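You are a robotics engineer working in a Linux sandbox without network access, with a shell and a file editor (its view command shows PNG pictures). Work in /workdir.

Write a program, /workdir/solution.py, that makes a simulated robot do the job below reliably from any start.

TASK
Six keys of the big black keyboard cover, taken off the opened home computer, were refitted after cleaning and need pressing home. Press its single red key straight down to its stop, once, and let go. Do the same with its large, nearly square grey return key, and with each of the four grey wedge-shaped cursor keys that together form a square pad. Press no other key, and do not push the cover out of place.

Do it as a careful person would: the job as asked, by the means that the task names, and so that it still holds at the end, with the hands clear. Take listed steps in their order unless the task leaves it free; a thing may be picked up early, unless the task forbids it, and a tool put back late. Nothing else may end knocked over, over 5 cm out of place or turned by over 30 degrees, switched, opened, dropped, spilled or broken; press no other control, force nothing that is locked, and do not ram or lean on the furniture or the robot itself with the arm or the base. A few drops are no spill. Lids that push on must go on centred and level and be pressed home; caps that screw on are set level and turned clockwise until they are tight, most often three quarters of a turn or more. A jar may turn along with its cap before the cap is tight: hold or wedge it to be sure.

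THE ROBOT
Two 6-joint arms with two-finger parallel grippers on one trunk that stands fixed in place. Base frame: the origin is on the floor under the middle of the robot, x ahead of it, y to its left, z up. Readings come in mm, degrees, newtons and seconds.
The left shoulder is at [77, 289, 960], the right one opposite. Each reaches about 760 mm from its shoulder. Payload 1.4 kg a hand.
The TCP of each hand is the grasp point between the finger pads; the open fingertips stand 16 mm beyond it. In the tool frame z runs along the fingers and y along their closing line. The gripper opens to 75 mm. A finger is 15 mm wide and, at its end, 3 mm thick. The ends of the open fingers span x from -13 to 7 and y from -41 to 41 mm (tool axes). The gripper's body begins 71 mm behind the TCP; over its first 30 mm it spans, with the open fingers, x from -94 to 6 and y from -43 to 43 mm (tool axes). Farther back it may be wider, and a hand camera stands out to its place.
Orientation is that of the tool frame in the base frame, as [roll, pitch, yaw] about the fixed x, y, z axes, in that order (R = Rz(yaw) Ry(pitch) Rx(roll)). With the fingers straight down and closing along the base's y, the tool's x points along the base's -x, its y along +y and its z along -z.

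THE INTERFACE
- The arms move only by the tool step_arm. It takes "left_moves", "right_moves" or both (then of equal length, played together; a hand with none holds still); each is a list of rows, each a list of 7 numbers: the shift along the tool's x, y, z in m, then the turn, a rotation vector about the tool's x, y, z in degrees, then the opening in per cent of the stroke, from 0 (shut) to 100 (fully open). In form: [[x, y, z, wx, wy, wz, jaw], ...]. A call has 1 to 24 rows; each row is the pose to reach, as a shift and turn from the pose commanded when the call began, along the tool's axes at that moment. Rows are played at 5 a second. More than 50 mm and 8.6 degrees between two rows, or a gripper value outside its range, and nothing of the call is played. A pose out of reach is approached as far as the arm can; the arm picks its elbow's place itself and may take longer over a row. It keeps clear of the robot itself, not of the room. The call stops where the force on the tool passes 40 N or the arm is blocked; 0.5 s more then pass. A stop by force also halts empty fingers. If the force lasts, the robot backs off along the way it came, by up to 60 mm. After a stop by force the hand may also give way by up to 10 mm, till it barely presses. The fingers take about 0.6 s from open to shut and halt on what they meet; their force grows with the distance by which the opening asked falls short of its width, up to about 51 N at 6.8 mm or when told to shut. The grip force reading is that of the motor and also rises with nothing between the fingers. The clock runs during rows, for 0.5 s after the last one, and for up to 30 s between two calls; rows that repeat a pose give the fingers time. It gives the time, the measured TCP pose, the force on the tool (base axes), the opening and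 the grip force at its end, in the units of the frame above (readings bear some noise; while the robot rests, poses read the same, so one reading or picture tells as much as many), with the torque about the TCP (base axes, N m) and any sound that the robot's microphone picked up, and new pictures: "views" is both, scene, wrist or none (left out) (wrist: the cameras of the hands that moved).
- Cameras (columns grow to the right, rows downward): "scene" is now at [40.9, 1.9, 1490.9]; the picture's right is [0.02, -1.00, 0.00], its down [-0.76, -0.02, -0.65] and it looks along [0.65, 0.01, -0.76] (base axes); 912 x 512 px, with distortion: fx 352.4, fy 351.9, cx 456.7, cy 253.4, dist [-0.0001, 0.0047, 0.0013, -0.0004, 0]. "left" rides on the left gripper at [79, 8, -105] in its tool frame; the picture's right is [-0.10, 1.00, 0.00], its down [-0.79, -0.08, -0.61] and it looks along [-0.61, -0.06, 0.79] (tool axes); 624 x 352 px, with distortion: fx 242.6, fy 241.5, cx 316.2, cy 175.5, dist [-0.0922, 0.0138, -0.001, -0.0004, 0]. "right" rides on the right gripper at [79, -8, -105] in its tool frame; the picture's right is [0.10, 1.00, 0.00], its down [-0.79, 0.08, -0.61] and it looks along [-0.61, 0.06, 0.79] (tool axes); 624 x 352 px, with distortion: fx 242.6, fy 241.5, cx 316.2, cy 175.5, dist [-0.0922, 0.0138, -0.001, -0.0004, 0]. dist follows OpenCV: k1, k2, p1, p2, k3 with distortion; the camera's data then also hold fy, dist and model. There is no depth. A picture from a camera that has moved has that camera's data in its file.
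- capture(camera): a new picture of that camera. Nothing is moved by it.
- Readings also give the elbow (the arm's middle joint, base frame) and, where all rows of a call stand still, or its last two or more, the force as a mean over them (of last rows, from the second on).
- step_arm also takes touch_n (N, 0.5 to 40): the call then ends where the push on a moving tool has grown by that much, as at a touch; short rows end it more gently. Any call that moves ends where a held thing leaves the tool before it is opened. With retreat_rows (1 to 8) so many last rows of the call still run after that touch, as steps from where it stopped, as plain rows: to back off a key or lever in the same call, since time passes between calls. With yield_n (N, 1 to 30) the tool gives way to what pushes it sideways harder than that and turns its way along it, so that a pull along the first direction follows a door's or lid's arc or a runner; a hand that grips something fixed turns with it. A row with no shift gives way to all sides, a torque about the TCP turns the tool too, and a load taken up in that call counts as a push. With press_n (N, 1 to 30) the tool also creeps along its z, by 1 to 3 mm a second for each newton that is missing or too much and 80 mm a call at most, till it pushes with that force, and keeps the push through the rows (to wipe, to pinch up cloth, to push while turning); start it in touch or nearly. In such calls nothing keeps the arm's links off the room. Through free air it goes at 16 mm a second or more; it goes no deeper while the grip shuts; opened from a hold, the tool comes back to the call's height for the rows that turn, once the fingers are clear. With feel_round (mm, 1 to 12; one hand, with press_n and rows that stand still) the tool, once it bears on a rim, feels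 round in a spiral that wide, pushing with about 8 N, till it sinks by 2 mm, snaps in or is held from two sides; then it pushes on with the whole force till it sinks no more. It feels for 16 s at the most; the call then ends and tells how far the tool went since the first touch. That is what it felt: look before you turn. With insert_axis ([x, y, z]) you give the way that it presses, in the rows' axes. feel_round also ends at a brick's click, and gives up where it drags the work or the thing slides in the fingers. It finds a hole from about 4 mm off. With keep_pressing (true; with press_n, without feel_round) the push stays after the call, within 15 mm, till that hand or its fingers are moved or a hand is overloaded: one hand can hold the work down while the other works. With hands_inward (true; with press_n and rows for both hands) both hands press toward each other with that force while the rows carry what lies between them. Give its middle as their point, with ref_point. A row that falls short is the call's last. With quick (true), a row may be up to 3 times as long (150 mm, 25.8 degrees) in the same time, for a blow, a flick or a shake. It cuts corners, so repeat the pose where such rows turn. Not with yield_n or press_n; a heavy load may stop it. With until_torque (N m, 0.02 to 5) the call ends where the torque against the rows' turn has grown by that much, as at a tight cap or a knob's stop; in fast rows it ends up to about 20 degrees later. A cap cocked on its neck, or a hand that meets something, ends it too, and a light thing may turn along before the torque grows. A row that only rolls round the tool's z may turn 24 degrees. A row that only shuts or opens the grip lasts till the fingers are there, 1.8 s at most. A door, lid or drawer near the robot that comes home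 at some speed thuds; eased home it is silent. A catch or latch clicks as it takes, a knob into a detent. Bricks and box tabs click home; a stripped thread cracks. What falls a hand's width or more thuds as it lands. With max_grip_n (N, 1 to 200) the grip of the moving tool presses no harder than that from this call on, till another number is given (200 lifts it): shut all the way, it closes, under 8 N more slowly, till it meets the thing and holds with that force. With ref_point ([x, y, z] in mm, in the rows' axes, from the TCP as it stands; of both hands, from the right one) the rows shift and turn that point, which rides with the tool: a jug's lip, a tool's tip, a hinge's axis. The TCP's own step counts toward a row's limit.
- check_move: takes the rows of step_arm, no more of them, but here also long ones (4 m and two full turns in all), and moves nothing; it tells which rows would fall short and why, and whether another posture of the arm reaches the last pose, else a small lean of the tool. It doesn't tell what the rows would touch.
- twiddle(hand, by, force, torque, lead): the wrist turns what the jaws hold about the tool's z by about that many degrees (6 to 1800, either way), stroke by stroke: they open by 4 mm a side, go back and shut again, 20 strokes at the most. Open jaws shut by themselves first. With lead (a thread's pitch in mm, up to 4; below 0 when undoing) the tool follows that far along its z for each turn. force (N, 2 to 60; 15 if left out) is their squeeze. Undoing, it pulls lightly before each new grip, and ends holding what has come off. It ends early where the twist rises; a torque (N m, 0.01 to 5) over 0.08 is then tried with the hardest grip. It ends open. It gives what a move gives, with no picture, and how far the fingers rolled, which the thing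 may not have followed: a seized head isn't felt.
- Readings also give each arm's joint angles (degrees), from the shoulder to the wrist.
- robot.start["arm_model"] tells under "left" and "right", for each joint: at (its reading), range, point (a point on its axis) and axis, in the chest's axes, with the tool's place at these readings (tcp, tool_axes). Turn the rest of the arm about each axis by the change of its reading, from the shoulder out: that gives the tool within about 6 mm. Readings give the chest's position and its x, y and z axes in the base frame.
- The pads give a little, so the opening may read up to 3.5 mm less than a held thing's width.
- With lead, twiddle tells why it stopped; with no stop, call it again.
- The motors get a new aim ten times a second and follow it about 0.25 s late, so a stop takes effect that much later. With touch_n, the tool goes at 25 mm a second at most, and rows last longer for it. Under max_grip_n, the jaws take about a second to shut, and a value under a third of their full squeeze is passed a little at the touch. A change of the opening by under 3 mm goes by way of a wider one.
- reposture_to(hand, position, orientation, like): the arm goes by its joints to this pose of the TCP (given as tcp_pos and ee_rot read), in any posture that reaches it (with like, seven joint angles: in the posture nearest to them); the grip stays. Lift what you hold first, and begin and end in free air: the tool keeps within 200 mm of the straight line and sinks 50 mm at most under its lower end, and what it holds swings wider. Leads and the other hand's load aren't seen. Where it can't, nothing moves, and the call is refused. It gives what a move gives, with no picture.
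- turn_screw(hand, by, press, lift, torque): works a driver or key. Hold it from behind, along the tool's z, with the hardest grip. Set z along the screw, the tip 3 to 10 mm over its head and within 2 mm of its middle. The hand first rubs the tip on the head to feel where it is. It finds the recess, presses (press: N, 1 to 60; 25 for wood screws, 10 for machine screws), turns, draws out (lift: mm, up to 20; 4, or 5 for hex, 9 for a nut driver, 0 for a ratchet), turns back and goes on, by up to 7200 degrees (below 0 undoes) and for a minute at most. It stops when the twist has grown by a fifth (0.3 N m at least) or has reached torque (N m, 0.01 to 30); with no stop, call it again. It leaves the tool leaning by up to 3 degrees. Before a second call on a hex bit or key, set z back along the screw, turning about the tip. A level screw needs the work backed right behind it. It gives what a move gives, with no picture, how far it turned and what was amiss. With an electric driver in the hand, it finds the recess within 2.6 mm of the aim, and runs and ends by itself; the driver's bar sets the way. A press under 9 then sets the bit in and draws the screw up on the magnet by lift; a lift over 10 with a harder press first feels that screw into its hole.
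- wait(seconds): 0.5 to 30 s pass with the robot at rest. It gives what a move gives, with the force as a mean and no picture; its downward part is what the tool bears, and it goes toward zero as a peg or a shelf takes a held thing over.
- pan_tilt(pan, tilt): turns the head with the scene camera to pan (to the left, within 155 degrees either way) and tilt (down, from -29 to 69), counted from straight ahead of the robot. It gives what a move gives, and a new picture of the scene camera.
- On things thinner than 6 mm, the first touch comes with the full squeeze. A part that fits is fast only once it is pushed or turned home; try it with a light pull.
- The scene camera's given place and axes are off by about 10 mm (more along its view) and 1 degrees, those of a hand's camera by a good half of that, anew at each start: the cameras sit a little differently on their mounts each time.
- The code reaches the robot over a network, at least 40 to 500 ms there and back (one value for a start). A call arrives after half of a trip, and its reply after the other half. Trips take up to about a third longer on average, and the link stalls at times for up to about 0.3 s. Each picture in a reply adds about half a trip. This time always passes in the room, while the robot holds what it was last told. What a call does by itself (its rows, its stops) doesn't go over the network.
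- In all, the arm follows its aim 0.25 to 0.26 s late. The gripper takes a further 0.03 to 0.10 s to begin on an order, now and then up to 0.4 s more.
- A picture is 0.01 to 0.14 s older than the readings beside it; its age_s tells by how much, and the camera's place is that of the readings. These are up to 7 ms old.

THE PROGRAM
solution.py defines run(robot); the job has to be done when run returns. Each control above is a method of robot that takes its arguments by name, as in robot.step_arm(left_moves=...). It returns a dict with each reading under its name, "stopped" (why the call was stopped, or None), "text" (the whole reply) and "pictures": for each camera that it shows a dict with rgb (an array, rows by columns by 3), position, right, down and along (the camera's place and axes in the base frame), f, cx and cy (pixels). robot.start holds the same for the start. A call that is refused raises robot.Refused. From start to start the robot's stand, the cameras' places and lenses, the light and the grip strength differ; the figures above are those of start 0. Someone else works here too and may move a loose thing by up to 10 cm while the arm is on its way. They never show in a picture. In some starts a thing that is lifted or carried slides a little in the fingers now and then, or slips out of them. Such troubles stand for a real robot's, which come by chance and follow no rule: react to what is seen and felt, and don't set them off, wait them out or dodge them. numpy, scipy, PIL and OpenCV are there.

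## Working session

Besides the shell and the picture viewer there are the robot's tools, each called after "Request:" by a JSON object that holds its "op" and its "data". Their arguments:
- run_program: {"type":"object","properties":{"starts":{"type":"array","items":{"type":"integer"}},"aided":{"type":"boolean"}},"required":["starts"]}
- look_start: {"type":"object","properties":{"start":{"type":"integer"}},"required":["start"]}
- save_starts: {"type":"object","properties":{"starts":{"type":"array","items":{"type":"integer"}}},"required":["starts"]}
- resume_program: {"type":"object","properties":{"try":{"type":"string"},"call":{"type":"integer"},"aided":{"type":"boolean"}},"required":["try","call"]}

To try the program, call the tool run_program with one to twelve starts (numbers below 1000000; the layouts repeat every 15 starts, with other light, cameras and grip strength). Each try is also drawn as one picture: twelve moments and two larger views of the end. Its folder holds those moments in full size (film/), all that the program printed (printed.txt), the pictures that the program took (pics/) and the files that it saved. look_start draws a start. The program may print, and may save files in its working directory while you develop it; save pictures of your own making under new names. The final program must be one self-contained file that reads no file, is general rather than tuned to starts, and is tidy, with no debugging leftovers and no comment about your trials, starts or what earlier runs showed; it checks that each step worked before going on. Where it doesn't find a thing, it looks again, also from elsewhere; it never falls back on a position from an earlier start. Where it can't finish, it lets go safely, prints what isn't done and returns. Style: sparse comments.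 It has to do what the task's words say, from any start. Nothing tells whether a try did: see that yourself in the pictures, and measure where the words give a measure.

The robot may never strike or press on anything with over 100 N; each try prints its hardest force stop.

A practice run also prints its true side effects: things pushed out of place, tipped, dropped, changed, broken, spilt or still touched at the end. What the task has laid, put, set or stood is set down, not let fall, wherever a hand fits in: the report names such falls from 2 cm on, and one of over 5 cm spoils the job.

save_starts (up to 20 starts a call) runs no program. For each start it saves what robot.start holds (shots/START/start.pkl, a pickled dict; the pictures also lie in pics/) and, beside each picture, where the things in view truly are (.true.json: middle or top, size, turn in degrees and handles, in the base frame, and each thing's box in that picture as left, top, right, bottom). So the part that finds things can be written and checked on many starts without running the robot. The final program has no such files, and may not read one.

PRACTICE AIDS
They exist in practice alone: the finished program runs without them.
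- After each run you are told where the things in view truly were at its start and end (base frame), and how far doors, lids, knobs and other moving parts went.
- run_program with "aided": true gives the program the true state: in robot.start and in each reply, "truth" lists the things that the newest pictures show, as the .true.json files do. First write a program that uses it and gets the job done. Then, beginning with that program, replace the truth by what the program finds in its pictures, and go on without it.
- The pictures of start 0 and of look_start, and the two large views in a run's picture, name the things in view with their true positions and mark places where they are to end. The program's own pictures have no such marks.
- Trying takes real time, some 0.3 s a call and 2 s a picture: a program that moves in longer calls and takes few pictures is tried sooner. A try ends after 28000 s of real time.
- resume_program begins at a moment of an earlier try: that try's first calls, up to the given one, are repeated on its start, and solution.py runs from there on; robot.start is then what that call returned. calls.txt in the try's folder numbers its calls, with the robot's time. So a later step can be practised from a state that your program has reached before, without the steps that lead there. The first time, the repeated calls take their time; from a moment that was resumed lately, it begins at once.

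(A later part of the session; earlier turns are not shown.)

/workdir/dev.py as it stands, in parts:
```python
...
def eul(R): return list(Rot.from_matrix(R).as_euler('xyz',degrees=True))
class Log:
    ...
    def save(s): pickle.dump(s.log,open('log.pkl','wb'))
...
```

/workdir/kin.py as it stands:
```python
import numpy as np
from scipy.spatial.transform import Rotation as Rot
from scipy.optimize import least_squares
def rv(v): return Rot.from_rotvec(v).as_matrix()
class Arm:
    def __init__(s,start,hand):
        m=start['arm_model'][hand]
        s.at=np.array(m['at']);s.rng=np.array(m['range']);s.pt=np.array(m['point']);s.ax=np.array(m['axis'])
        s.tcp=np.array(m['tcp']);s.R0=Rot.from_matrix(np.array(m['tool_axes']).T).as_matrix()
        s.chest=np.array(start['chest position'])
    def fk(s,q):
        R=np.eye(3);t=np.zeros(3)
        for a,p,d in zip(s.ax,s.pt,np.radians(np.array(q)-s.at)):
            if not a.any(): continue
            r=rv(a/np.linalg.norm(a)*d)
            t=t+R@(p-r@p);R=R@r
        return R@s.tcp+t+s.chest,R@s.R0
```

View /workdir/v/rect9.png

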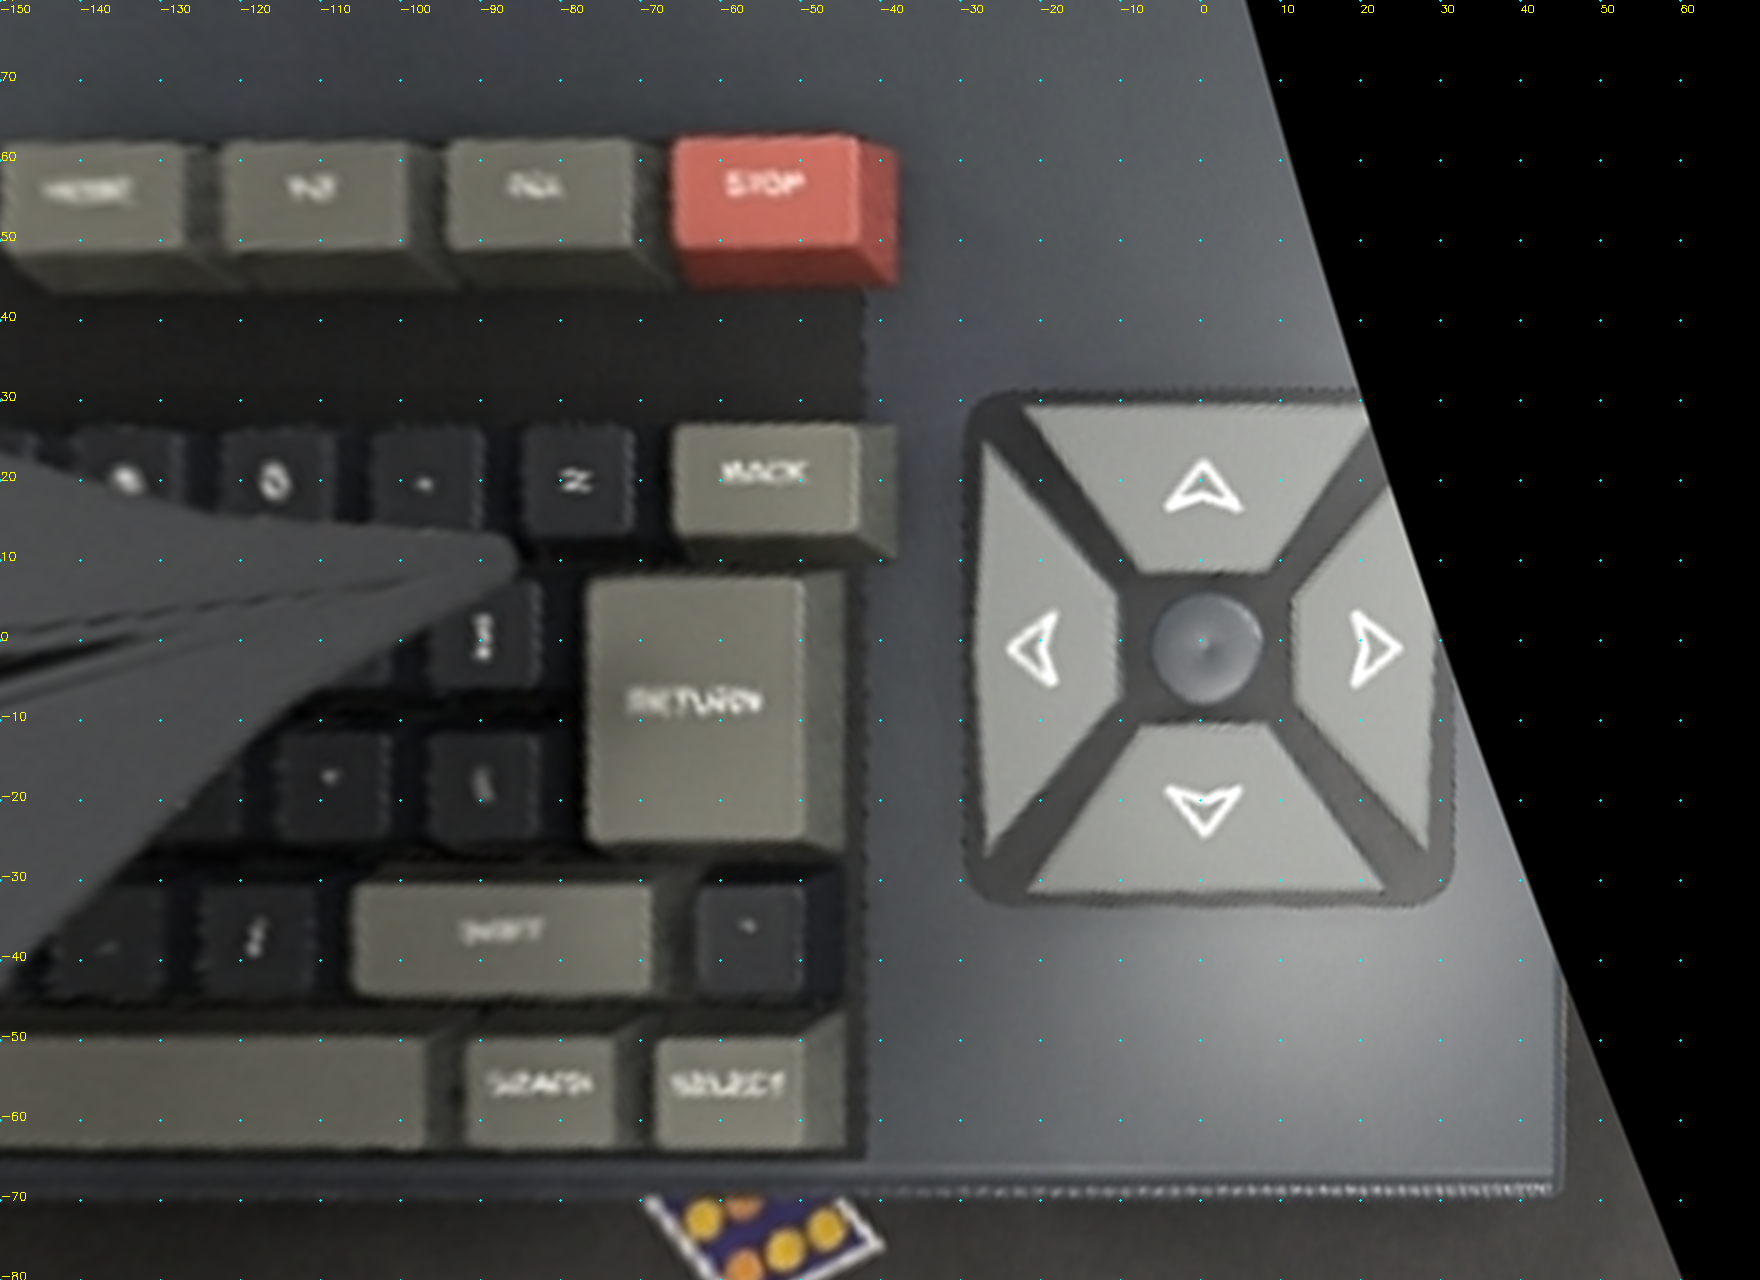

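View /workdir/v/rect7.png

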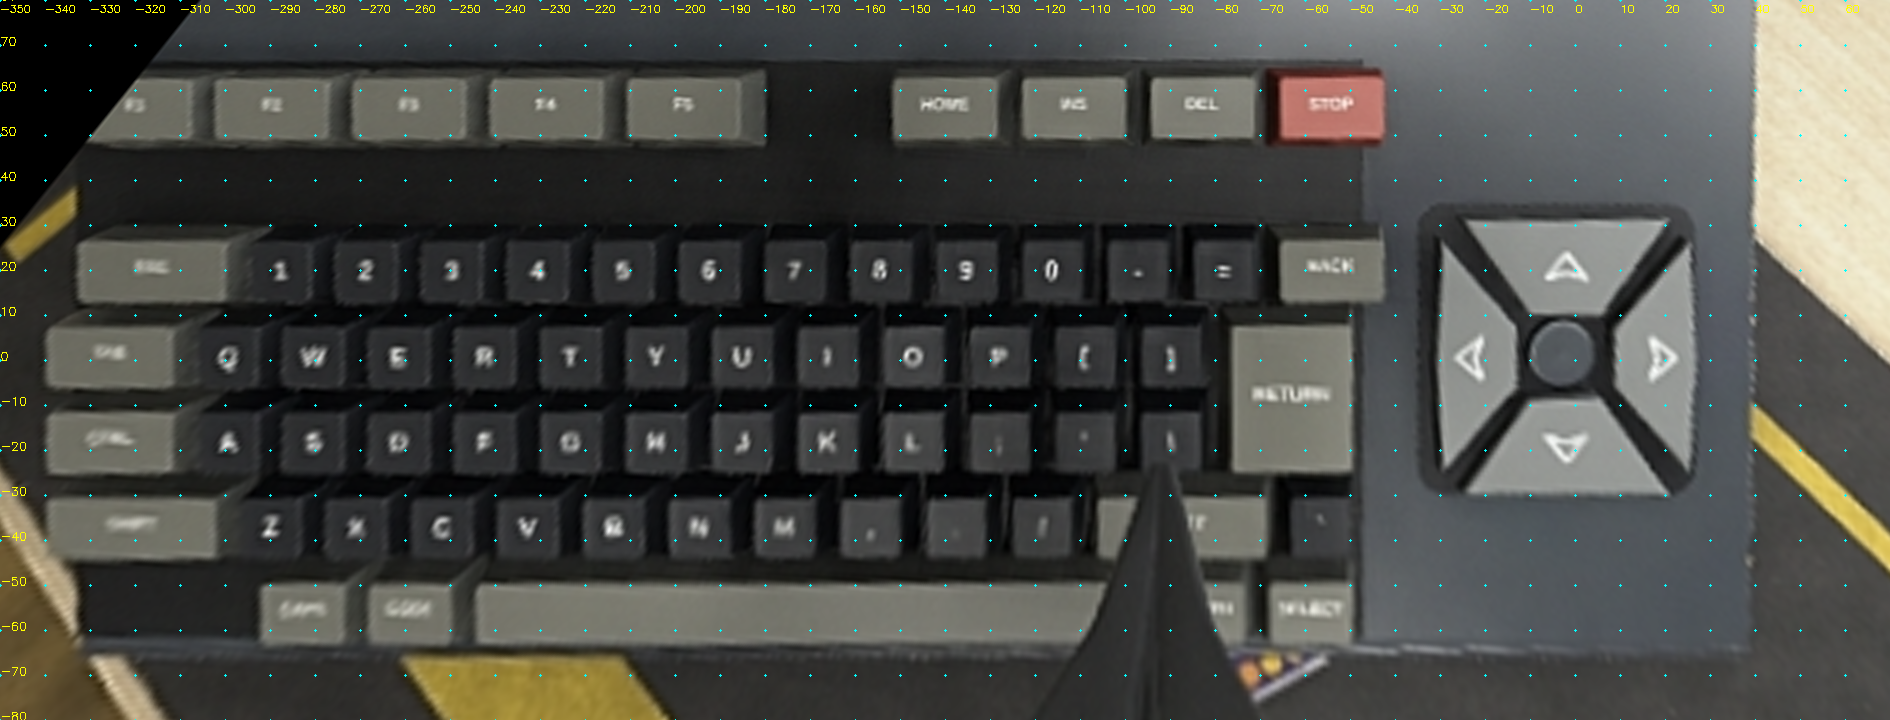

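```bash
cd /workdir; cat > vis.py <<'E'
import numpy as np,cv2
from scipy.spatial.transform import Rotation as Rot
def rv(v): return Rot.from_rotvec(v).as_matrix()
PAR=dict(H=9.,taper=2.,hc=4.,Hc=10.,kw=13.6,kh=13.6,du=0.,dv=0.,pu=0.,pv=0.,vi=10.5,vo=30.,vwi=8.5,vwo=22.5,ui=11.5,uo=29.,uwi=7.,uwo=26.,Hp=9.,pr=31.,prv=32.,
  wr=-46.,red_u=-54.6,red_v=56.5,red_w=23.,fp=28.4,ret_u=-63.2,ret_w=27.,ret_h=33.,back_u=-54.5,back_w=23.,sh_u=-87.3,sh_w=37.,sel_u=-58.8,gr_u=-82.5,sel_w=18.5,lv=.7,arr=20.,
  s_grey=110.,s_side=75.,s_pad=160.,s_pside=90.,s_dark=45.,s_dside=18.,s_well=32.,s_case=75.,s_word=170.,s_letter=120.,s_red=125.,s_rside=85.,s_pwell=50.,s_dome=85.)
def rect(u,v,a,b,w): return np.array([[u-a/2,v-b/2,w],[u+a/2,v-b/2,w],[u+a/2,v+b/2,w],[u-a/2,v+b/2,w]])
def model(P):
    g=type('P',(),P)
    rows=[20.6,1.5,-17.55,-36.65,-55.8]
    keys=[(g.red_u,g.red_v,g.red_w,g.kh,'r'),(g.ret_u,-8.,g.ret_w,g.ret_h,'g'),(g.back_u,rows[0],g.back_w,g.kh,'g'),(g.sh_u,rows[3],g.sh_w,g.kh,'g'),(g.sel_u,rows[4],g.sel_w,g.kh,'g'),(g.gr_u,rows[4],g.sel_w,g.kh,'g'),
      (-171,rows[4],147,g.kh,'s'),(-258.8,rows[4],18.5,g.kh,'g'),(-282.7,rows[4],18.5,g.kh,'g'),(-316,rows[0],32.5,g.kh,'g'),(-325.4,rows[1],28,g.kh,'g'),(-325.4,rows[2],28,g.kh,'g'),(-320.7,rows[3],37.5,g.kh,'g'),(-56.3,rows[3],g.kw,g.kh,'d')]
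    keys+=[(g.red_u-g.fp*i,g.red_v,g.red_w,g.kh,'g') for i in(1,2,3)]+[(-320.2+30.5*i,g.red_v,25,g.kh,'g') for i in range(5)]
    for v,u0,n in zip(rows,(-287.7,-299.3,-299.3,-289.7),(12,12,12,10)): keys+=[(u0+19.07*i+g.du,v+g.dv,g.kw,g.kh,'d') for i in range(n)]
    flat=[(rect(-155,5,400,146,-g.Hc),g.s_case),(rect((g.wr-343)/2,1,343+g.wr,133,-g.Hc),g.s_well)]
    o=np.array([g.pu,g.pv,0])
    a,b,c=g.pr,g.prv,3
    flat.append((np.array([[a-c,-b],[a,c-b],[a,b-c],[a-c,b],[c-a,b],[-a,b-c],[-a,c-b],[c-a,-b]])@np.eye(2,3)+o+[0,0,-g.Hp],g.s_pwell))
    t=np.arange(12)*np.pi/6;flat.append((np.c_[7*np.cos(t),7*np.sin(t),0*t-g.hc-2]+o,g.s_dome))
    blocks=[]
    for u,v,a,b,k in keys:
        top,side={'r':(g.s_red,g.s_rside),'g':(g.s_grey,g.s_side),'s':(g.s_grey,g.s_side),'d':(g.s_dark,g.s_dside)}[k]
        mark=[] if k=='s' else [(rect(u,v,3,4,0),g.s_letter)] if k=='d' else [(rect(u,v+g.lv,16 if b>20 else 10,2.6,0),g.s_word)]
        blocks.append((rect(u,v,a,b,0),rect(u,v,a+2*g.taper,b+2*g.taper,-g.H),top,side,mark))
    for i in range(4):
        i0,o0,wi,wo=(g.vi,g.vo,g.vwi,g.vwo) if i%2==0 else (g.ui,g.uo,g.uwi,g.uwo)
        r=rv([0,0,-i*np.pi/2]);f=lambda pts,w:np.c_[pts,np.full(len(pts),w)]@r.T+o
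        q=[[-wi,i0],[wi,i0],[wo,o0],[-wo,o0]]
        m=g.arr
        blocks.append((f(q,-g.hc),f(q,-g.Hp),g.s_pad,g.s_pside,[(f([[-5,m-3],[5,m-3],[0,m+4]],-g.hc),240),(f([[-2,m-1],[2,m-1],[0,m+1.8]],-g.hc),g.s_pad)]))
    return flat,blocks
class View:
    def __init__(s,p):
        s.K=np.array([[p['f'],0,p['cx']],[0,p['fy'],p['cy']],[0,0,1]])
        s.size=p['rgb'].shape[1::-1]
        m=cv2.initUndistortRectifyMap(s.K,np.array(p['dist']),None,s.K,s.size,cv2.CV_32FC1)
        s.rgb=cv2.remap(p['rgb'],*m,cv2.INTER_CUBIC,borderMode=cv2.BORDER_REPLICATE)
        s.grey=cv2.cvtColor(s.rgb,cv2.COLOR_RGB2GRAY).astype('f4')
        s.R=Rot.from_matrix(np.array([p['right'],p['down'],p['along']]).T).as_matrix();s.pos=np.array(p['position'])
        s.free=np.ones(s.grey.shape,'u1')
    def px(s,X):
        x=X@s.K.T;return x[...,:2]/np.maximum(x[...,2:],1)
def render(M,V,R,t,ss=3):
    im=np.zeros((V.size[1]*ss,V.size[0]*ss),'u1');eye=-R.T@t
    def fill(q,c):
        X=q@R.T+t
        if X[:,2].min()>15: cv2.fillConvexPoly(im,np.round(((V.px(X)+.5)*ss-.5)*16).astype('i4'),float(c),cv2.LINE_8,4)
    for q,c in M[0]: fill(q,c)
    for top,foot,ct,cs,marks in sorted(M[1],key=lambda b:-np.linalg.norm(b[0].mean(0)-eye)):
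        for i in range(4): fill(np.array([top[i-1],top[i],foot[i],foot[i-1]]),cs)
        fill(top,ct)
        for q,c in marks: fill(q,c)
    return cv2.resize(im,V.size,interpolation=cv2.INTER_AREA).astype('f4')
def blur(a,s): return cv2.GaussianBlur(a,(0,0),s)
def flatten(a,m,s):
    w=blur(m,s)+1e-4;a=blur(a*m,s)/w
    w=blur(m,3*s+2)+1e-4;a=a-blur(a*m,3*s+2)/w
    return a/np.sqrt(blur(a*a*m,3*s+4)/(blur(m,3*s+4)+1e-4)+25)
def plane(V,R,t,w=-3):
    y,x=np.mgrid[:V.size[1],:V.size[0]]
    ray=np.dstack([(x-V.K[0,2])/V.K[0,0],(y-V.K[1,2])/V.K[1,1],np.ones(x.shape)])
    d=ray@R[:,2];z=(w+t@R[:,2])/np.minimum(d,-1e-3)
    X=ray*z[...,None];B=(X-t)@R
    m=(d<-.25)&(B[...,0]>-342)&(B[...,0]<38)&(abs(B[...,1]-2)<66)&(V.free>0)
    return X,B,m
def jac(V,X,gx,gy,c):
    g=np.c_[gx*V.K[0,0],gy*V.K[1,1],-(gx*V.K[0,0]*X[:,0]+gy*V.K[1,1]*X[:,1])/X[:,2]]/X[:,2:]
    return np.c_[np.cross(X-c,g),g]
def align(M,V,R,t,sigmas):
    for s in sigmas:
        X,B,m=plane(V,R,t);mf=m.astype('f4')
        if m.sum()<500: return R,t,0
        T=flatten(render(M,V,R,t),mf,np.hypot(s,.6));I=flatten(V.grey,mf,s)
        gy,gx=np.gradient((T+I)/2);c=X[m].mean(0)
        J=jac(V,X[m],gx[m],gy[m],c);r=(T-I)[m];w=1/(1+blur((T-I)**2*mf,2*s)[m]/.3)
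        d=np.linalg.solve(J.T@(J*w[:,None]),J.T@(r*w))
        Q=rv(d[:3]);R=Q@R;t=Q@(t-c)+c+d[3:]
    return R,t,np.corrcoef(T[m],I[m])[0,1]
def maskfinger(V,tip):
    cv2.fillPoly(V.free,[np.int32(np.array([[-7,-5],[7,-5],[35,35],[95,110],[150,135],[150,300],[-170,300],[-170,135],[-100,120],[-40,35]])+tip)],0)
E
cat > t5.py <<'E'
import pickle,time
from vis import *
np.set_printoptions(precision=2,suppress=True,linewidth=200)
O,RB,K=pickle.load(open('kb.pkl','rb'));O=O+[-50,100,0]+RB[:,2]*6
L=pickle.load(open('runs/004_start1/log.pkl','rb'))
pics=[list(r['pictures'].values())[0] for t,k,r in L if t=='view' and r['pictures']]
M=model(PAR);out=[];res=[]
for i,p in enumerate(pics):
    V=View(p);maskfinger(V,(311,158) if i<8 else (305,160))
    R0=V.R.T@RB;t0=V.R.T@(O-V.pos);best=None;t1=time.time()
    cands=[]
    for a in np.radians([-4,-2,0,2,4]):
      for b in np.radians([-4,-2,0,2,4]):
        Q=rv([a,b,0]);cands.append(align(M,V,Q@R0,Q@(t0+R0[:,2]*12),[4,4,4,3,3]))
    R,t,sc=max(cands,key=lambda c:c[2])
    R,t,sc=align(M,V,R,t,[3,2,2,2,1.5,1.5,1,1,1,1])
    print(i,sc,-R.T@t+R0.T@t0,Rot.from_matrix(R@R0.T).as_rotvec(degrees=True),time.time()-t1,sum(c[2]>max(c[2] for c in cands)-.05 for c in cands))
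    res.append((V,R,t));im=V.rgb.copy();e=cv2.Canny(render(M,V,R,t).astype('u1'),40,80);im[e>0]=(0,255,0);out.append(im)
pickle.dump(res,open('views.pkl','wb'))
cv2.imwrite('v/b.png',np.vstack([np.hstack(out[r*3:r*3+3]) for r in range(5)])[...,::-1])
E
python3 t5.py
```

```text
0 0.8124678856143227 [ 0.31 -6.59 -6.42] [ 0.74 -3.17 -0.11] 22.76870322227478 6
1 0.7894027952848502 [ 0.22 -7.12 -7.34] [ 0.91 -3.14 -0.27] 21.882494926452637 6
2 0.810273406228689 [  3.61  -6.61 -10.9 ] [ 2.64 -1.87  0.57] 23.352898359298706 7
3 0.848240027257457 [  4.56  -7.28 -10.6 ] [ 2.86 -1.37  0.75] 22.619868755340576 6
4 0.8507638025042115 [  5.95  -7.45 -10.24] [ 2.86 -1.33  0.66] 21.6779568195343 9
5 0.7530846638559981 [ 6.96 -6.62 -8.54] [ 2.7  -1.27  0.77] 19.63147258758545 9
6 0.844205424868113 [-0.72 -6.45 -1.22] [-2.05 -1.32  0.86] 17.185956954956055 6
7 0.8294903844686029 [-0.37 -7.71  0.06] [-2.92 -1.11  0.96] 18.32338309288025 8
8 0.8661316509651447 [ 13.44   4.51 -18.76] [ 3.59 -3.31  2.21] 16.331923007965088 11
9 0.8372186885056561 [ 10.57   4.22 -17.06] [ 2.87 -3.65  2.29] 17.346887350082397 10
10 0.8060215520929283 [  9.47   4.9  -17.17] [ 2.72 -3.81  2.22] 17.07999300956726 10
11 0.7775006198233272 [  7.58   2.98 -16.96] [ 2.22 -3.35  2.4 ] 17.114943027496338 7
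12 0.7981288034636013 [  6.75   3.23 -16.71] [ 1.92 -3.51  2.54] 17.109041452407837 8
13 0.5520287432279511 [ 1.64 -1.79 -7.78] [-1.33 -1.44  4.13] 17.101712465286255 7
14 0.8453340176660995 [  9.21   0.57 -12.53] [ 0.21 -3.95  1.82] 22.14289617538452 6
```

View /workdir/v/b.png

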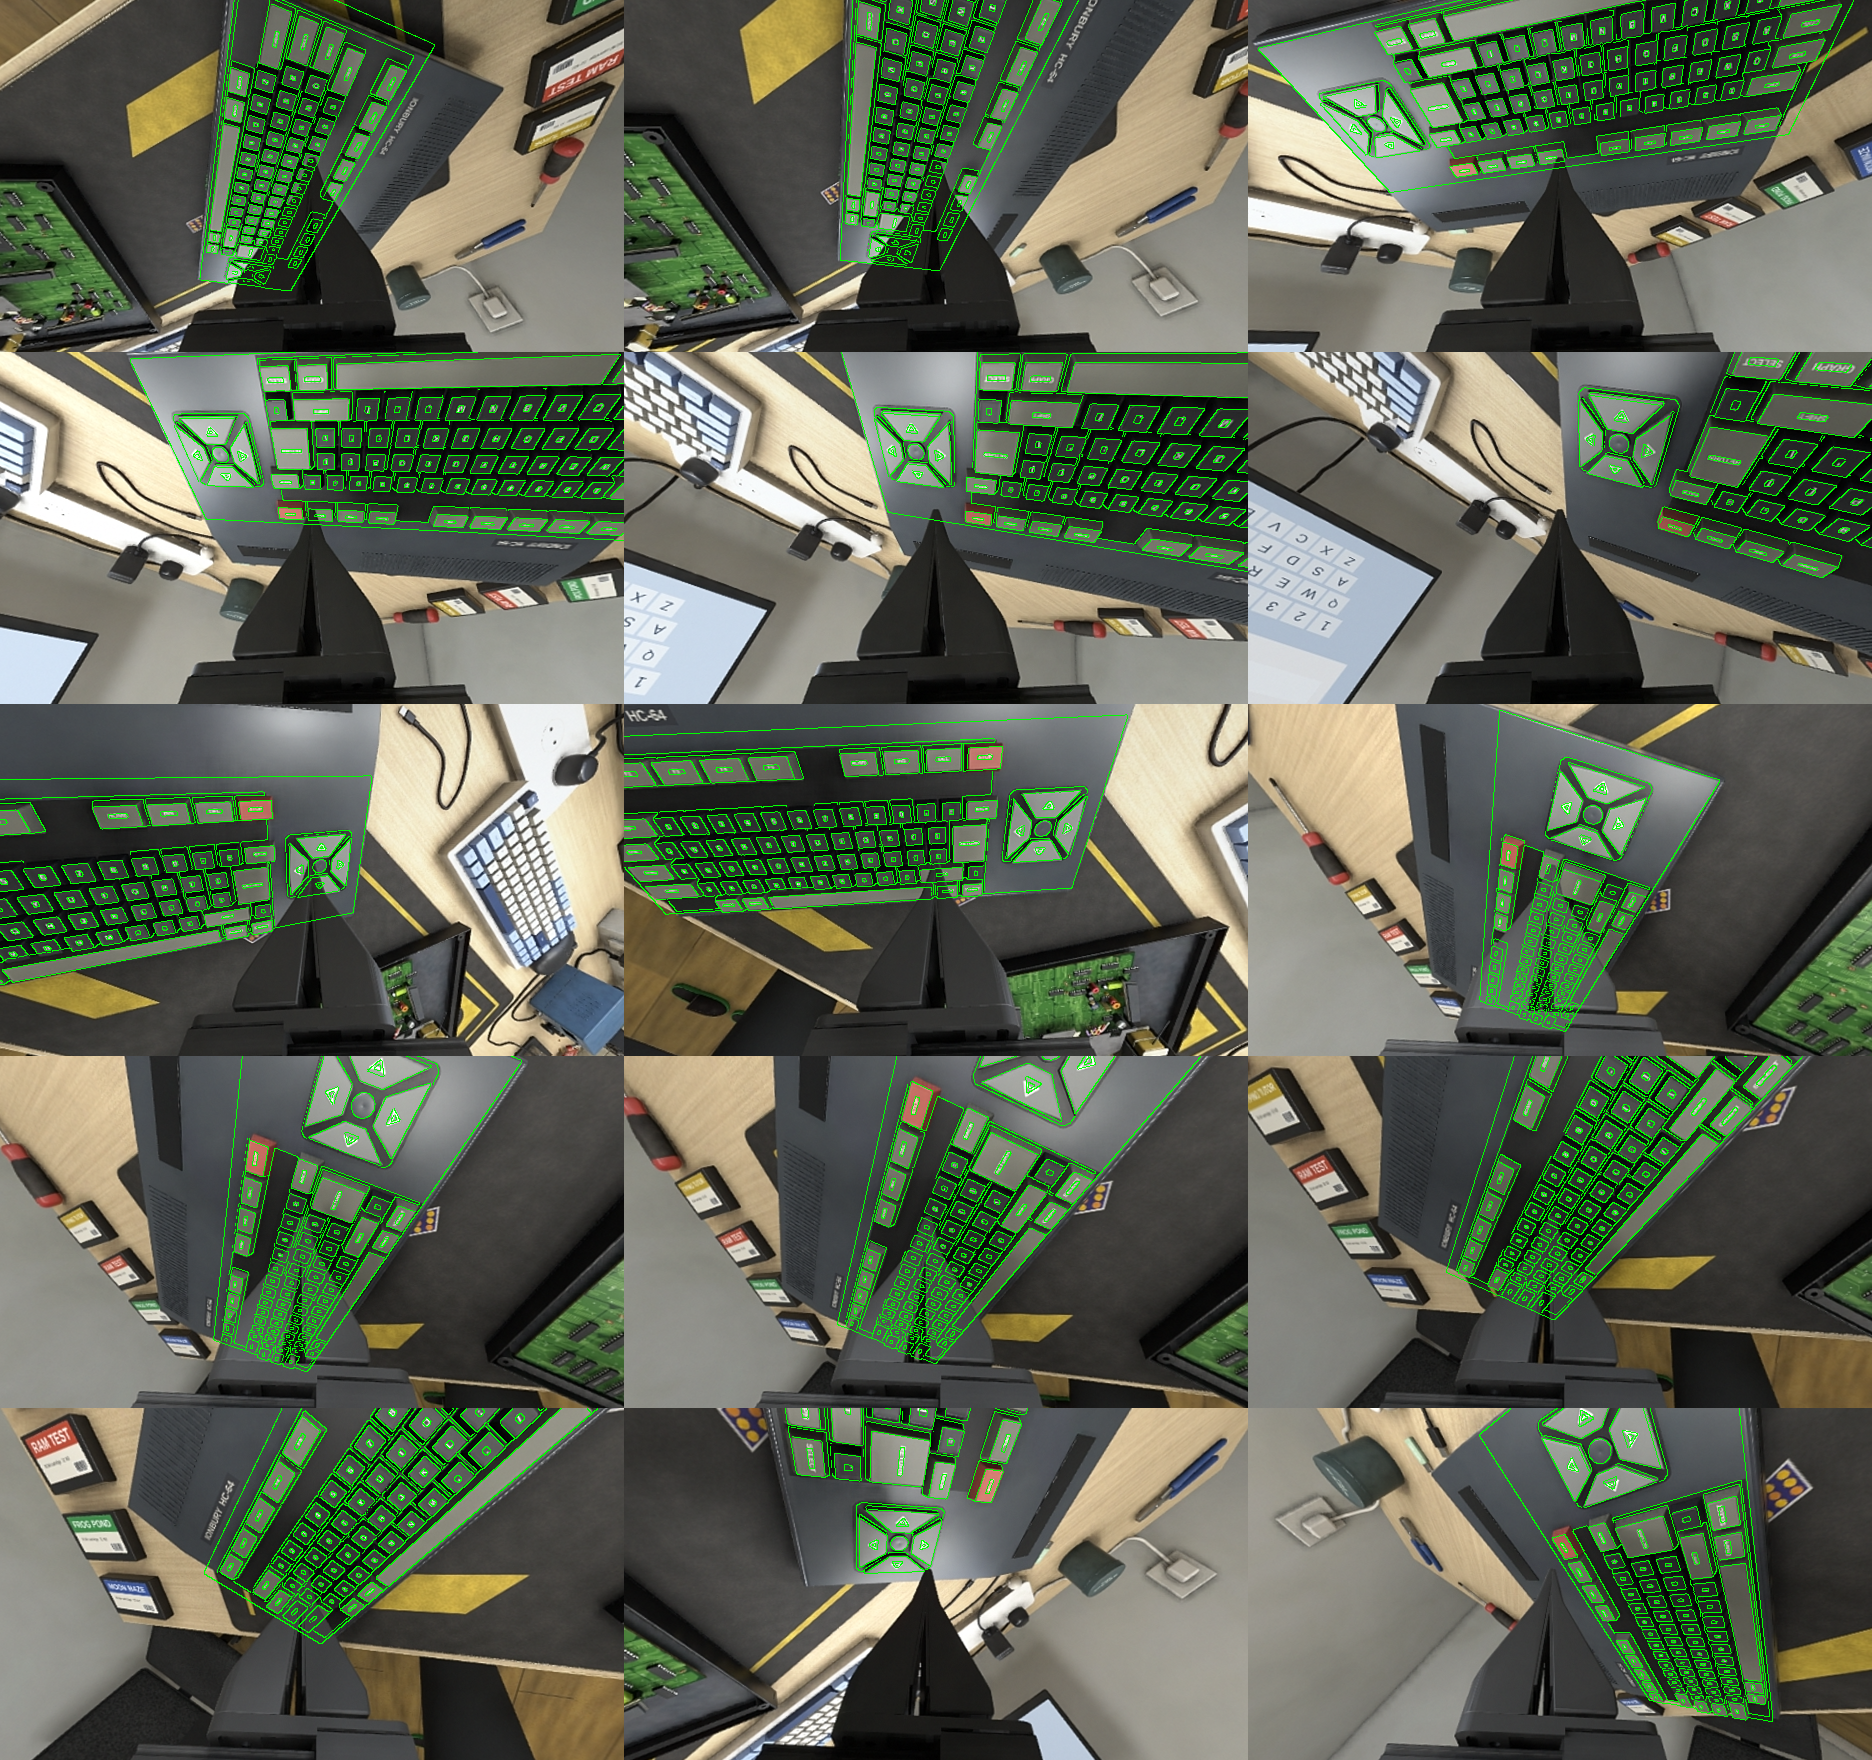

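```bash
cd /workdir; python3 - <<'E'
s=open('vis.py').read()
s=s.replace("    flat=[(rect(-155,5,400,146,-g.Hc),g.s_case),(rect((g.wr-343)/2,1,343+g.wr,133,-g.Hc),g.s_well)]",
"    flat=[(rect(u,5,50,146,-g.Hc),g.s_case) for u in range(-330,21,50)]+[(rect(g.wr-24.75-49.5*i,g.wv,49.5,g.wh,-g.Hc),g.s_well) for i in range(6)]")
s=s.replace("wr=-46.,","wr=-46.,wv=1.,wh=133.,")
open('vis.py','w').write(s)
E
cat > t6.py <<'E'
import pickle,time,sys
from vis import *
np.set_printoptions(precision=2,suppress=True,linewidth=200)
res=pickle.load(open('views.pkl','rb'));P=dict(PAR)
names=[k for k in P if k not in('s_grey','du','dv','red_v')]
for it in range(5):
    M=model(P);step=[10 if k[:2]=='s_' else .5 for k in names]
    Ms=[(model({**P,k:P[k]+h/2}),model({**P,k:P[k]-h/2})) for k,h in zip(names,step)]
    A=np.eye(len(names))*20.;b=np.zeros(len(names));sc=[]
    for i,(V,R,t) in enumerate(res):
        R,t,c=align(M,V,R,t,[2,1.5,1,1,1]);res[i]=(V,R,t);sc.append(c)
        if i in(0,1,12):continue
        s=1;X,B,m=plane(V,R,t);m&=B[...,0]>-200;mf=m.astype('f4');f=lambda M:flatten(render(M,V,R,t),mf,np.hypot(s,.6))
        T=f(M);I=flatten(V.grey,mf,s);gy,gx=np.gradient((T+I)/2)
        Jp=jac(V,X[m],gx[m],gy[m],X[m].mean(0));Jm=np.array([(f(a)-f(b_))[m] for a,b_ in Ms]).T.astype('f8')
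        r=(I-T)[m].astype('f8');w=np.sqrt(1/(1+r**2/.5))
        Jp*=w[:,None];Jm*=w[:,None];r*=w
        Jm-=Jp@np.linalg.lstsq(Jp,Jm,rcond=None)[0]
        A+=Jm.T@Jm;b+=Jm.T@r
    d=np.linalg.solve(A,b)*step
    for k,x in zip(names,d):P[k]=round(float(P[k]+x),2)
    print(np.array(sc));print(P);sys.stdout.flush()
pickle.dump(res,open('views.pkl','wb'));pickle.dump(P,open('par.pkl','wb'))
E
time python3 t6.py
```

```text
[0.81 0.79 0.81 0.85 0.85 0.82 0.84 0.83 0.87 0.84 0.81 0.78 0.8  0.68 0.85]
{'H': 8.54, 'taper': 1.94, 'hc': 4.24, 'Hc': 9.73, 'kw': 13.82, 'kh': 13.56, 'du': 0.0, 'dv': 0.0, 'pu': -0.03, 'pv': -0.25, 'vi': 10.15, 'vo': 30.35, 'vwi': 8.18, 'vwo': 22.46, 'ui': 11.43, 'uo': 28.75, 'uwi': 6.83, 'uwo': 25.99, 'Hp': 8.25, 'pr': 31.42, 'prv': 32.74, 'wr': -45.47, 'wv': 0.9, 'wh': 133.05, 'red_u': -54.29, 'red_v': 56.5, 'red_w': 23.05, 'fp': 28.51, 'ret_u': -63.16, 'ret_w': 26.96, 'ret_h': 32.74, 'back_u': -54.29, 'back_w': 23.12, 'sh_u': -87.35, 'sh_w': 37.28, 'sel_u': -58.87, 'gr_u': -82.5, 'sel_w': 18.43, 'lv': 0.97, 'arr': 20.35, 's_grey': 110.0, 's_side': 71.22, 's_pad': 154.97, 's_pside': 65.38, 's_dark': 79.45, 's_dside': 53.47, 's_well': 65.14, 's_case': 75.77, 's_word': 144.3, 's_letter': 117.0, 's_red': 116.1, 's_rside': 77.71, 's_pwell': 44.94, 's_dome': 92.45}
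[0.94 0.93 0.89 0.9  0.9  0.87 0.93 0.9  0.88 0.89 0.89 0.9  0.91 0.85 0.88]
{'H': 8.4, 'taper': 1.86, 'hc': 4.29, 'Hc': 9.29, 'kw': 13.83, 'kh': 13.56, 'du': 0.0, 'dv': 0.0, 'pu': -0.01, 'pv': -0.46, 'vi': 9.93, 'vo': 30.59, 'vwi': 8.03, 'vwo': 22.51, 'ui': 11.33, 'uo': 28.68, 'uwi': 6.65, 'uwo': 26.15, 'Hp': 7.96, 'pr': 31.65, 'prv': 33.21, 'wr': -44.92, 'wv': 0.64, 'wh': 132.95, 'red_u': -54.05, 'red_v': 56.5, 'red_w': 23.2, 'fp': 28.59, 'ret_u': -62.99, 'ret_w': 27.0, 'ret_h': 32.61, 'back_u': -54.07, 'back_w': 23.19, 'sh_u': -87.36, 'sh_w': 37.48, 'sel_u': -58.8, 'gr_u': -82.48, 'sel_w': 18.4, 'lv': 1.1, 'arr': 20.65, 's_grey': 110.0, 's_side': 71.18, 's_pad': 153.21, 's_pside': 42.67, 's_dark': 80.37, 's_dside': 56.53, 's_well': 64.93, 's_case': 79.58, 's_word': 140.33, 's_letter': 110.18, 's_red': 114.26, 's_rside': 73.97, 's_pwell': 43.12, 's_dome': 98.57}
[0.95 0.93 0.91 0.91 0.91 0.89 0.93 0.91 0.89 0.9  0.91 0.9  0.91 0.87 0.89]
{'H': 8.31, 'taper': 1.79, 'hc': 4.3, 'Hc': 9.06, 'kw': 13.87, 'kh': 13.57, 'du': 0.0, 'dv': 0.0, 'pu': 0.03, 'pv': -0.61, 'vi': 9.83, 'vo': 30.73, 'vwi': 7.98, 'vwo': 22.62, 'ui': 11.3, 'uo': 28.64, 'uwi': 6.63, 'uwo': 26.26, 'Hp': 8.13, 'pr': 31.77, 'prv': 33.43, 'wr': -44.92, 'wv': 0.39, 'wh': 132.87, 'red_u': -53.91, 'red_v': 56.5, 'red_w': 23.3, 'fp': 28.63, 'ret_u': -62.89, 'ret_w': 27.04, 'ret_h': 32.6, 'back_u': -53.95, 'back_w': 23.26, 'sh_u': -87.33, 'sh_w': 37.56, 'sel_u': -58.74, 'gr_u': -82.47, 'sel_w': 18.38, 'lv': 1.12, 'arr': 20.86, 's_grey': 110.0, 's_side': 71.12, 's_pad': 151.21, 's_pside': 22.49, 's_dark': 80.06, 's_dside': 56.14, 's_well': 64.54, 's_case': 80.95, 's_word': 139.72, 's_letter': 107.37, 's_red': 114.51, 's_rside': 72.12, 's_pwell': 42.73, 's_dome': 101.17}
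[0.95 0.93 0.91 0.91 0.91 0.89 0.94 0.92 0.89 0.91 0.91 0.9  0.91 0.88 0.89]
{'H': 8.33, 'taper': 1.78, 'hc': 4.33, 'Hc': 8.91, 'kw': 13.88, 'kh': 13.57, 'du': 0.0, 'dv': 0.0, 'pu': 0.09, 'pv': -0.68, 'vi': 9.8, 'vo': 30.79, 'vwi': 7.97, 'vwo': 22.74, 'ui': 11.27, 'uo': 28.62, 'uwi': 6.61, 'uwo': 26.34, 'Hp': 8.45, 'pr': 31.87, 'prv': 33.59, 'wr': -44.9, 'wv': 0.23, 'wh': 132.83, 'red_u': -53.84, 'red_v': 56.5, 'red_w': 23.33, 'fp': 28.64, 'ret_u': -62.83, 'ret_w': 27.09, 'ret_h': 32.6, 'back_u': -53.87, 'back_w': 23.35, 'sh_u': -87.33, 'sh_w': 37.61, 'sel_u': -58.71, 'gr_u': -82.47, 'sel_w': 18.4, 'lv': 1.12, 'arr': 21.02, 's_grey': 110.0, 's_side': 70.85, 's_pad': 149.49, 's_pside': 8.45, 's_dark': 79.28, 's_dside': 56.36, 's_well': 63.76, 's_case': 81.34, 's_word': 139.21, 's_letter': 105.29, 's_red': 114.03, 's_rside': 71.05, 's_pwell': 42.12, 's_dome': 102.23}
[0.95 0.93 0.91 0.91 0.91 0.9  0.94 0.92 0.89 0.91 0.92 0.9  0.91 0.89 0.89]
{'H': 8.32, 'taper': 1.77, 'hc': 4.35, 'Hc': 8.81, 'kw': 13.89, 'kh': 13.56, 'du': 0.0, 'dv': 0.0, 'pu': 0.14, 'pv': -0.71, 'vi': 9.79, 'vo': 30.83, 'vwi': 7.95, 'vwo': 22.77, 'ui': 11.26, 'uo': 28.62, 'uwi': 6.57, 'uwo': 26.39, 'Hp': 8.67, 'pr': 31.92, 'prv': 33.63, 'wr': -44.88, 'wv': 0.2, 'wh': 132.76, 'red_u': -53.8, 'red_v': 56.5, 'red_w': 23.34, 'fp': 28.64, 'ret_u': -62.8, 'ret_w': 27.15, 'ret_h': 32.61, 'back_u': -53.81, 'back_w': 23.38, 'sh_u': -87.32, 'sh_w': 37.64, 'sel_u': -58.7, 'gr_u': -82.47, 'sel_w': 18.42, 'lv': 1.11, 'arr': 21.13, 's_grey': 110.0, 's_side': 70.41, 's_pad': 148.46, 's_pside': -0.65, 's_dark': 78.99, 's_dside': 56.21, 's_well': 63.4, 's_case': 81.4, 's_word': 139.55, 's_letter': 104.42, 's_red': 114.22, 's_rside': 70.28, 's_pwell': 41.61, 's_dome': 102.46}
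real	5m31.352s
user	5m37.675s
sys	0m5.423s
```

```bash
cd /workdir; cat > t7.py <<'E'
import pickle
from vis import *
np.set_printoptions(precision=2,suppress=True,linewidth=200)
out=[]
for i in range(20):
    S=pickle.load(open(f'shots/{i}/start.pkl','rb'))
    for h in('right',):
        p=(S['pictures'] if 'pictures' in S else S)[h];V=View(p)
        Rt=Rot.from_euler('xyz',S[h+'_ee_rot'],degrees=True).as_matrix();pt=np.array(S[h+'_tcp_pos'])
        print(i,h,Rt.T@(V.pos-pt),Rot.from_matrix(Rt.T@V.R).as_euler('xyz',degrees=True),p['f'],p['cx'],p['cy'],p['dist'],S[h+'_gripper_width'])
        tips=V.px((np.array([[0,-39,16],[0,39,16]])@Rt.T+pt-V.pos)@V.R)
        im=cv2.resize(V.rgb[110:230,200:430],None,fx=2,fy=2,interpolation=cv2.INTER_CUBIC)
        for x in tips: cv2.circle(im,tuple(np.int32((x-[200,110])*2)),2,(255,0,0),-1)
        out.append(im)
cv2.imwrite('v/b.png',np.vstack([np.hstack(out[r*4:r*4+4]) for r in range(5)])[...,::-1])
E
python3 t7.py
```

```text
0 right [  78.96   -8.61 -104.76] [-37.79  -0.02  84.41] 242.6 316.2 175.5 [-0.09  0.01 -0.   -0.    0.  ] 74.8
1 right [  79.82   -8.15 -104.78] [-37.77   0.02  84.43] 242.6 316.2 175.5 [-0.09  0.01 -0.   -0.    0.  ] 74.9
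2 right [  78.38   -8.46 -104.91] [-37.67  -0.02  84.38] 242.6 316.2 175.5 [-0.09  0.01 -0.   -0.    0.  ] 75.2
3 right [  77.9    -7.67 -104.96] [-37.71   0.08  84.52] 242.6 316.2 175.5 [-0.09  0.01 -0.   -0.    0.  ] 75.0
4 right [  78.21   -7.59 -105.02] [-37.72  -0.02  84.4 ] 242.6 316.2 175.5 [-0.09  0.01 -0.   -0.    0.  ] 74.7
5 right [  78.68   -8.32 -104.71] [-37.63   0.01  84.36] 242.6 316.2 175.5 [-0.09  0.01 -0.   -0.    0.  ] 75.2
6 right [  79.02   -8.93 -105.1 ] [-37.69  -0.02  84.5 ] 242.6 316.2 175.5 [-0.09  0.01 -0.   -0.    0.  ] 74.9
7 right [  78.52   -8.65 -104.66] [-37.74   0.05  84.33] 242.6 316.2 175.5 [-0.09  0.01 -0.   -0.    0.  ] 75.2
8 right [  78.79   -6.61 -104.65] [-37.77  -0.1   84.41] 242.6 316.2 175.5 [-0.09  0.01 -0.   -0.    0.  ] 75.1
9 right [  79.05   -8.7  -104.71] [-37.76   0.03  84.35] 242.6 316.2 175.5 [-0.09  0.01 -0.   -0.    0.  ] 75.3
10 right [  79.53   -6.82 -105.08] [-37.83  -0.07  84.38] 242.6 316.2 175.5 [-0.09  0.01 -0.   -0.    0.  ] 74.9
11 right [  78.42   -8.7  -104.73] [-37.67  -0.08  84.36] 242.6 316.2 175.5 [-0.09  0.01 -0.   -0.    0.  ] 75.2
12 right [  77.82   -7.85 -104.67] [-37.8   -0.06  84.37] 242.6 316.2 175.5 [-0.09  0.01 -0.   -0.    0.  ] 74.9
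13 right [  80.     -7.59 -104.93] [-37.74   0.03  84.33] 242.6 316.2 175.5 [-0.09  0.01 -0.   -0.    0.  ] 75.1
14 right [  79.7    -8.61 -104.9 ] [-37.69   0.08  84.36] 242.6 316.2 175.5 [-0.09  0.01 -0.   -0.    0.  ] 75.2
15 right [  79.83   -7.99 -104.76] [-37.7    0.03  84.48] 242.6 316.2 175.5 [-0.09  0.01 -0.   -0.    0.  ] 75.3
16 right [  80.43   -7.5  -105.07] [-37.65  -0.09  84.39] 242.6 316.2 175.5 [-0.09  0.01 -0.   -0.    0.  ] 75.0
17 right [  78.68   -7.33 -104.88] [-37.79  -0.05  84.32] 242.6 316.2 175.5 [-0.09  0.01 -0.   -0.    0.  ] 75.1
18 right [  78.82   -8.53 -104.86] [-37.69   0.    84.37] 242.6 316.2 175.5 [-0.09  0.01 -0.   -0.    0.  ] 74.9
19 right [  80.11   -6.79 -104.91] [-37.63  -0.04  84.37] 242.6 316.2 175.5 [-0.09  0.01 -0.   -0.    0.  ] 75.0
```

View /workdir/v/b.png

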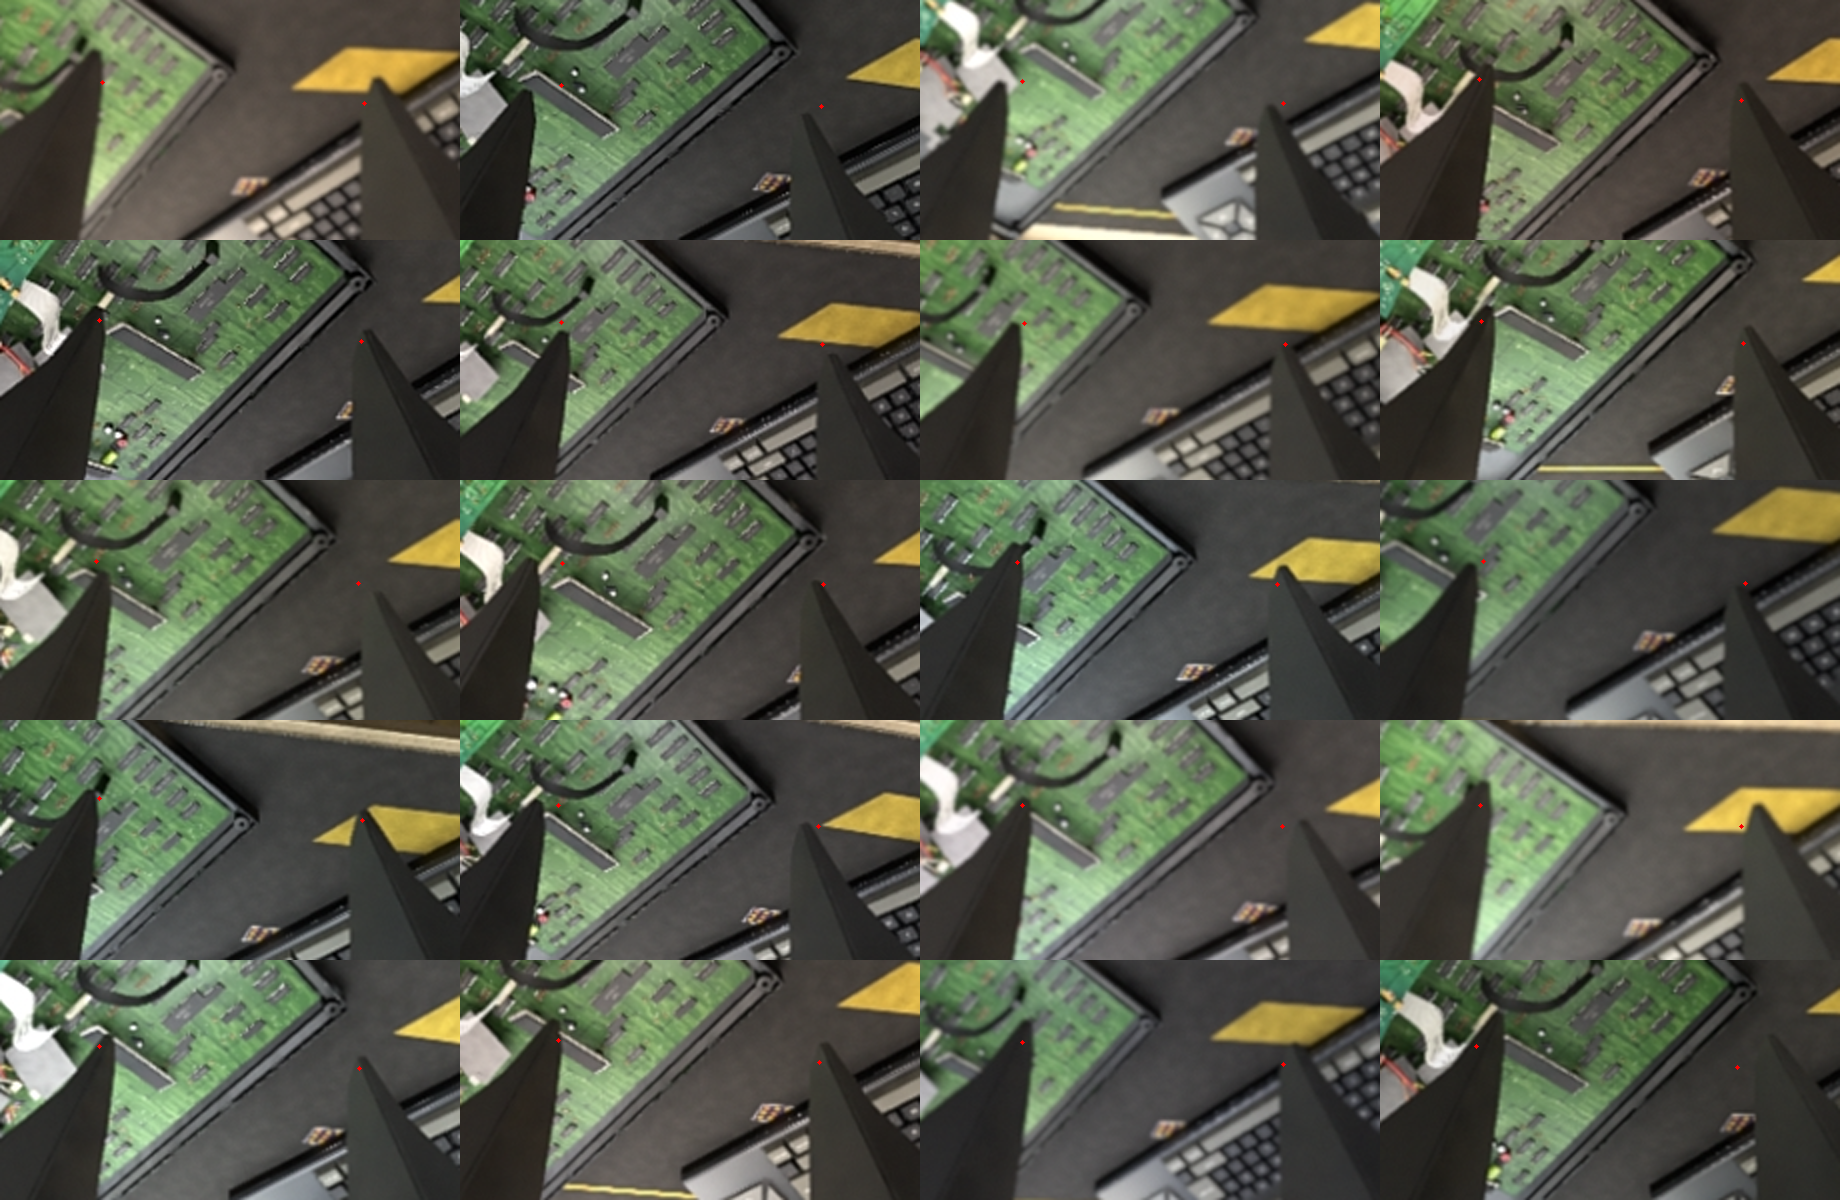

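```bash
cd /workdir; cat > solution.py <<'E'
import sys; sys.path.insert(0,'/workdir')
from dev import *
def run(robot):
    L=Log(robot);S=robot.start
    try:
        for hand,s in(('left',1),('right',-1)):
            A=Arm(S,hand);L.hand=hand
            for j1,j5 in((-10,10),(15,-10)):
                q=[j1,0,0,100,j5,90,0];p,R=A.fk(q);print(p,R)
                L('go','reposture_to',hand=hand,position=list(p),orientation=eul(R),like=q)
                L('open','step_arm',**{hand+'_moves':[[0,0,0,0,0,0,100]]*3},views='wrist')
                L('shut','step_arm',**{hand+'_moves':[[0,0,0,0,0,0,0]]*3},views='wrist')
        L('scene','pan_tilt',pan=0,tilt=52)
        L('go','reposture_to',hand='right',position=[400,-40,1020],orientation=[180,0,180])
        L.hand='left'
        R=rv([np.radians(-40),0,0])@Rot.from_euler('xyz',[180,0,-90],degrees=True).as_matrix()
        L('go','reposture_to',hand='left',position=[370,30,1010],orientation=eul(R))
        L('side','step_arm',left_moves=[[0,0,0,0,0,0,100]]*3,views='both')
    finally: L.save()
E
```

```text
(no output)
```

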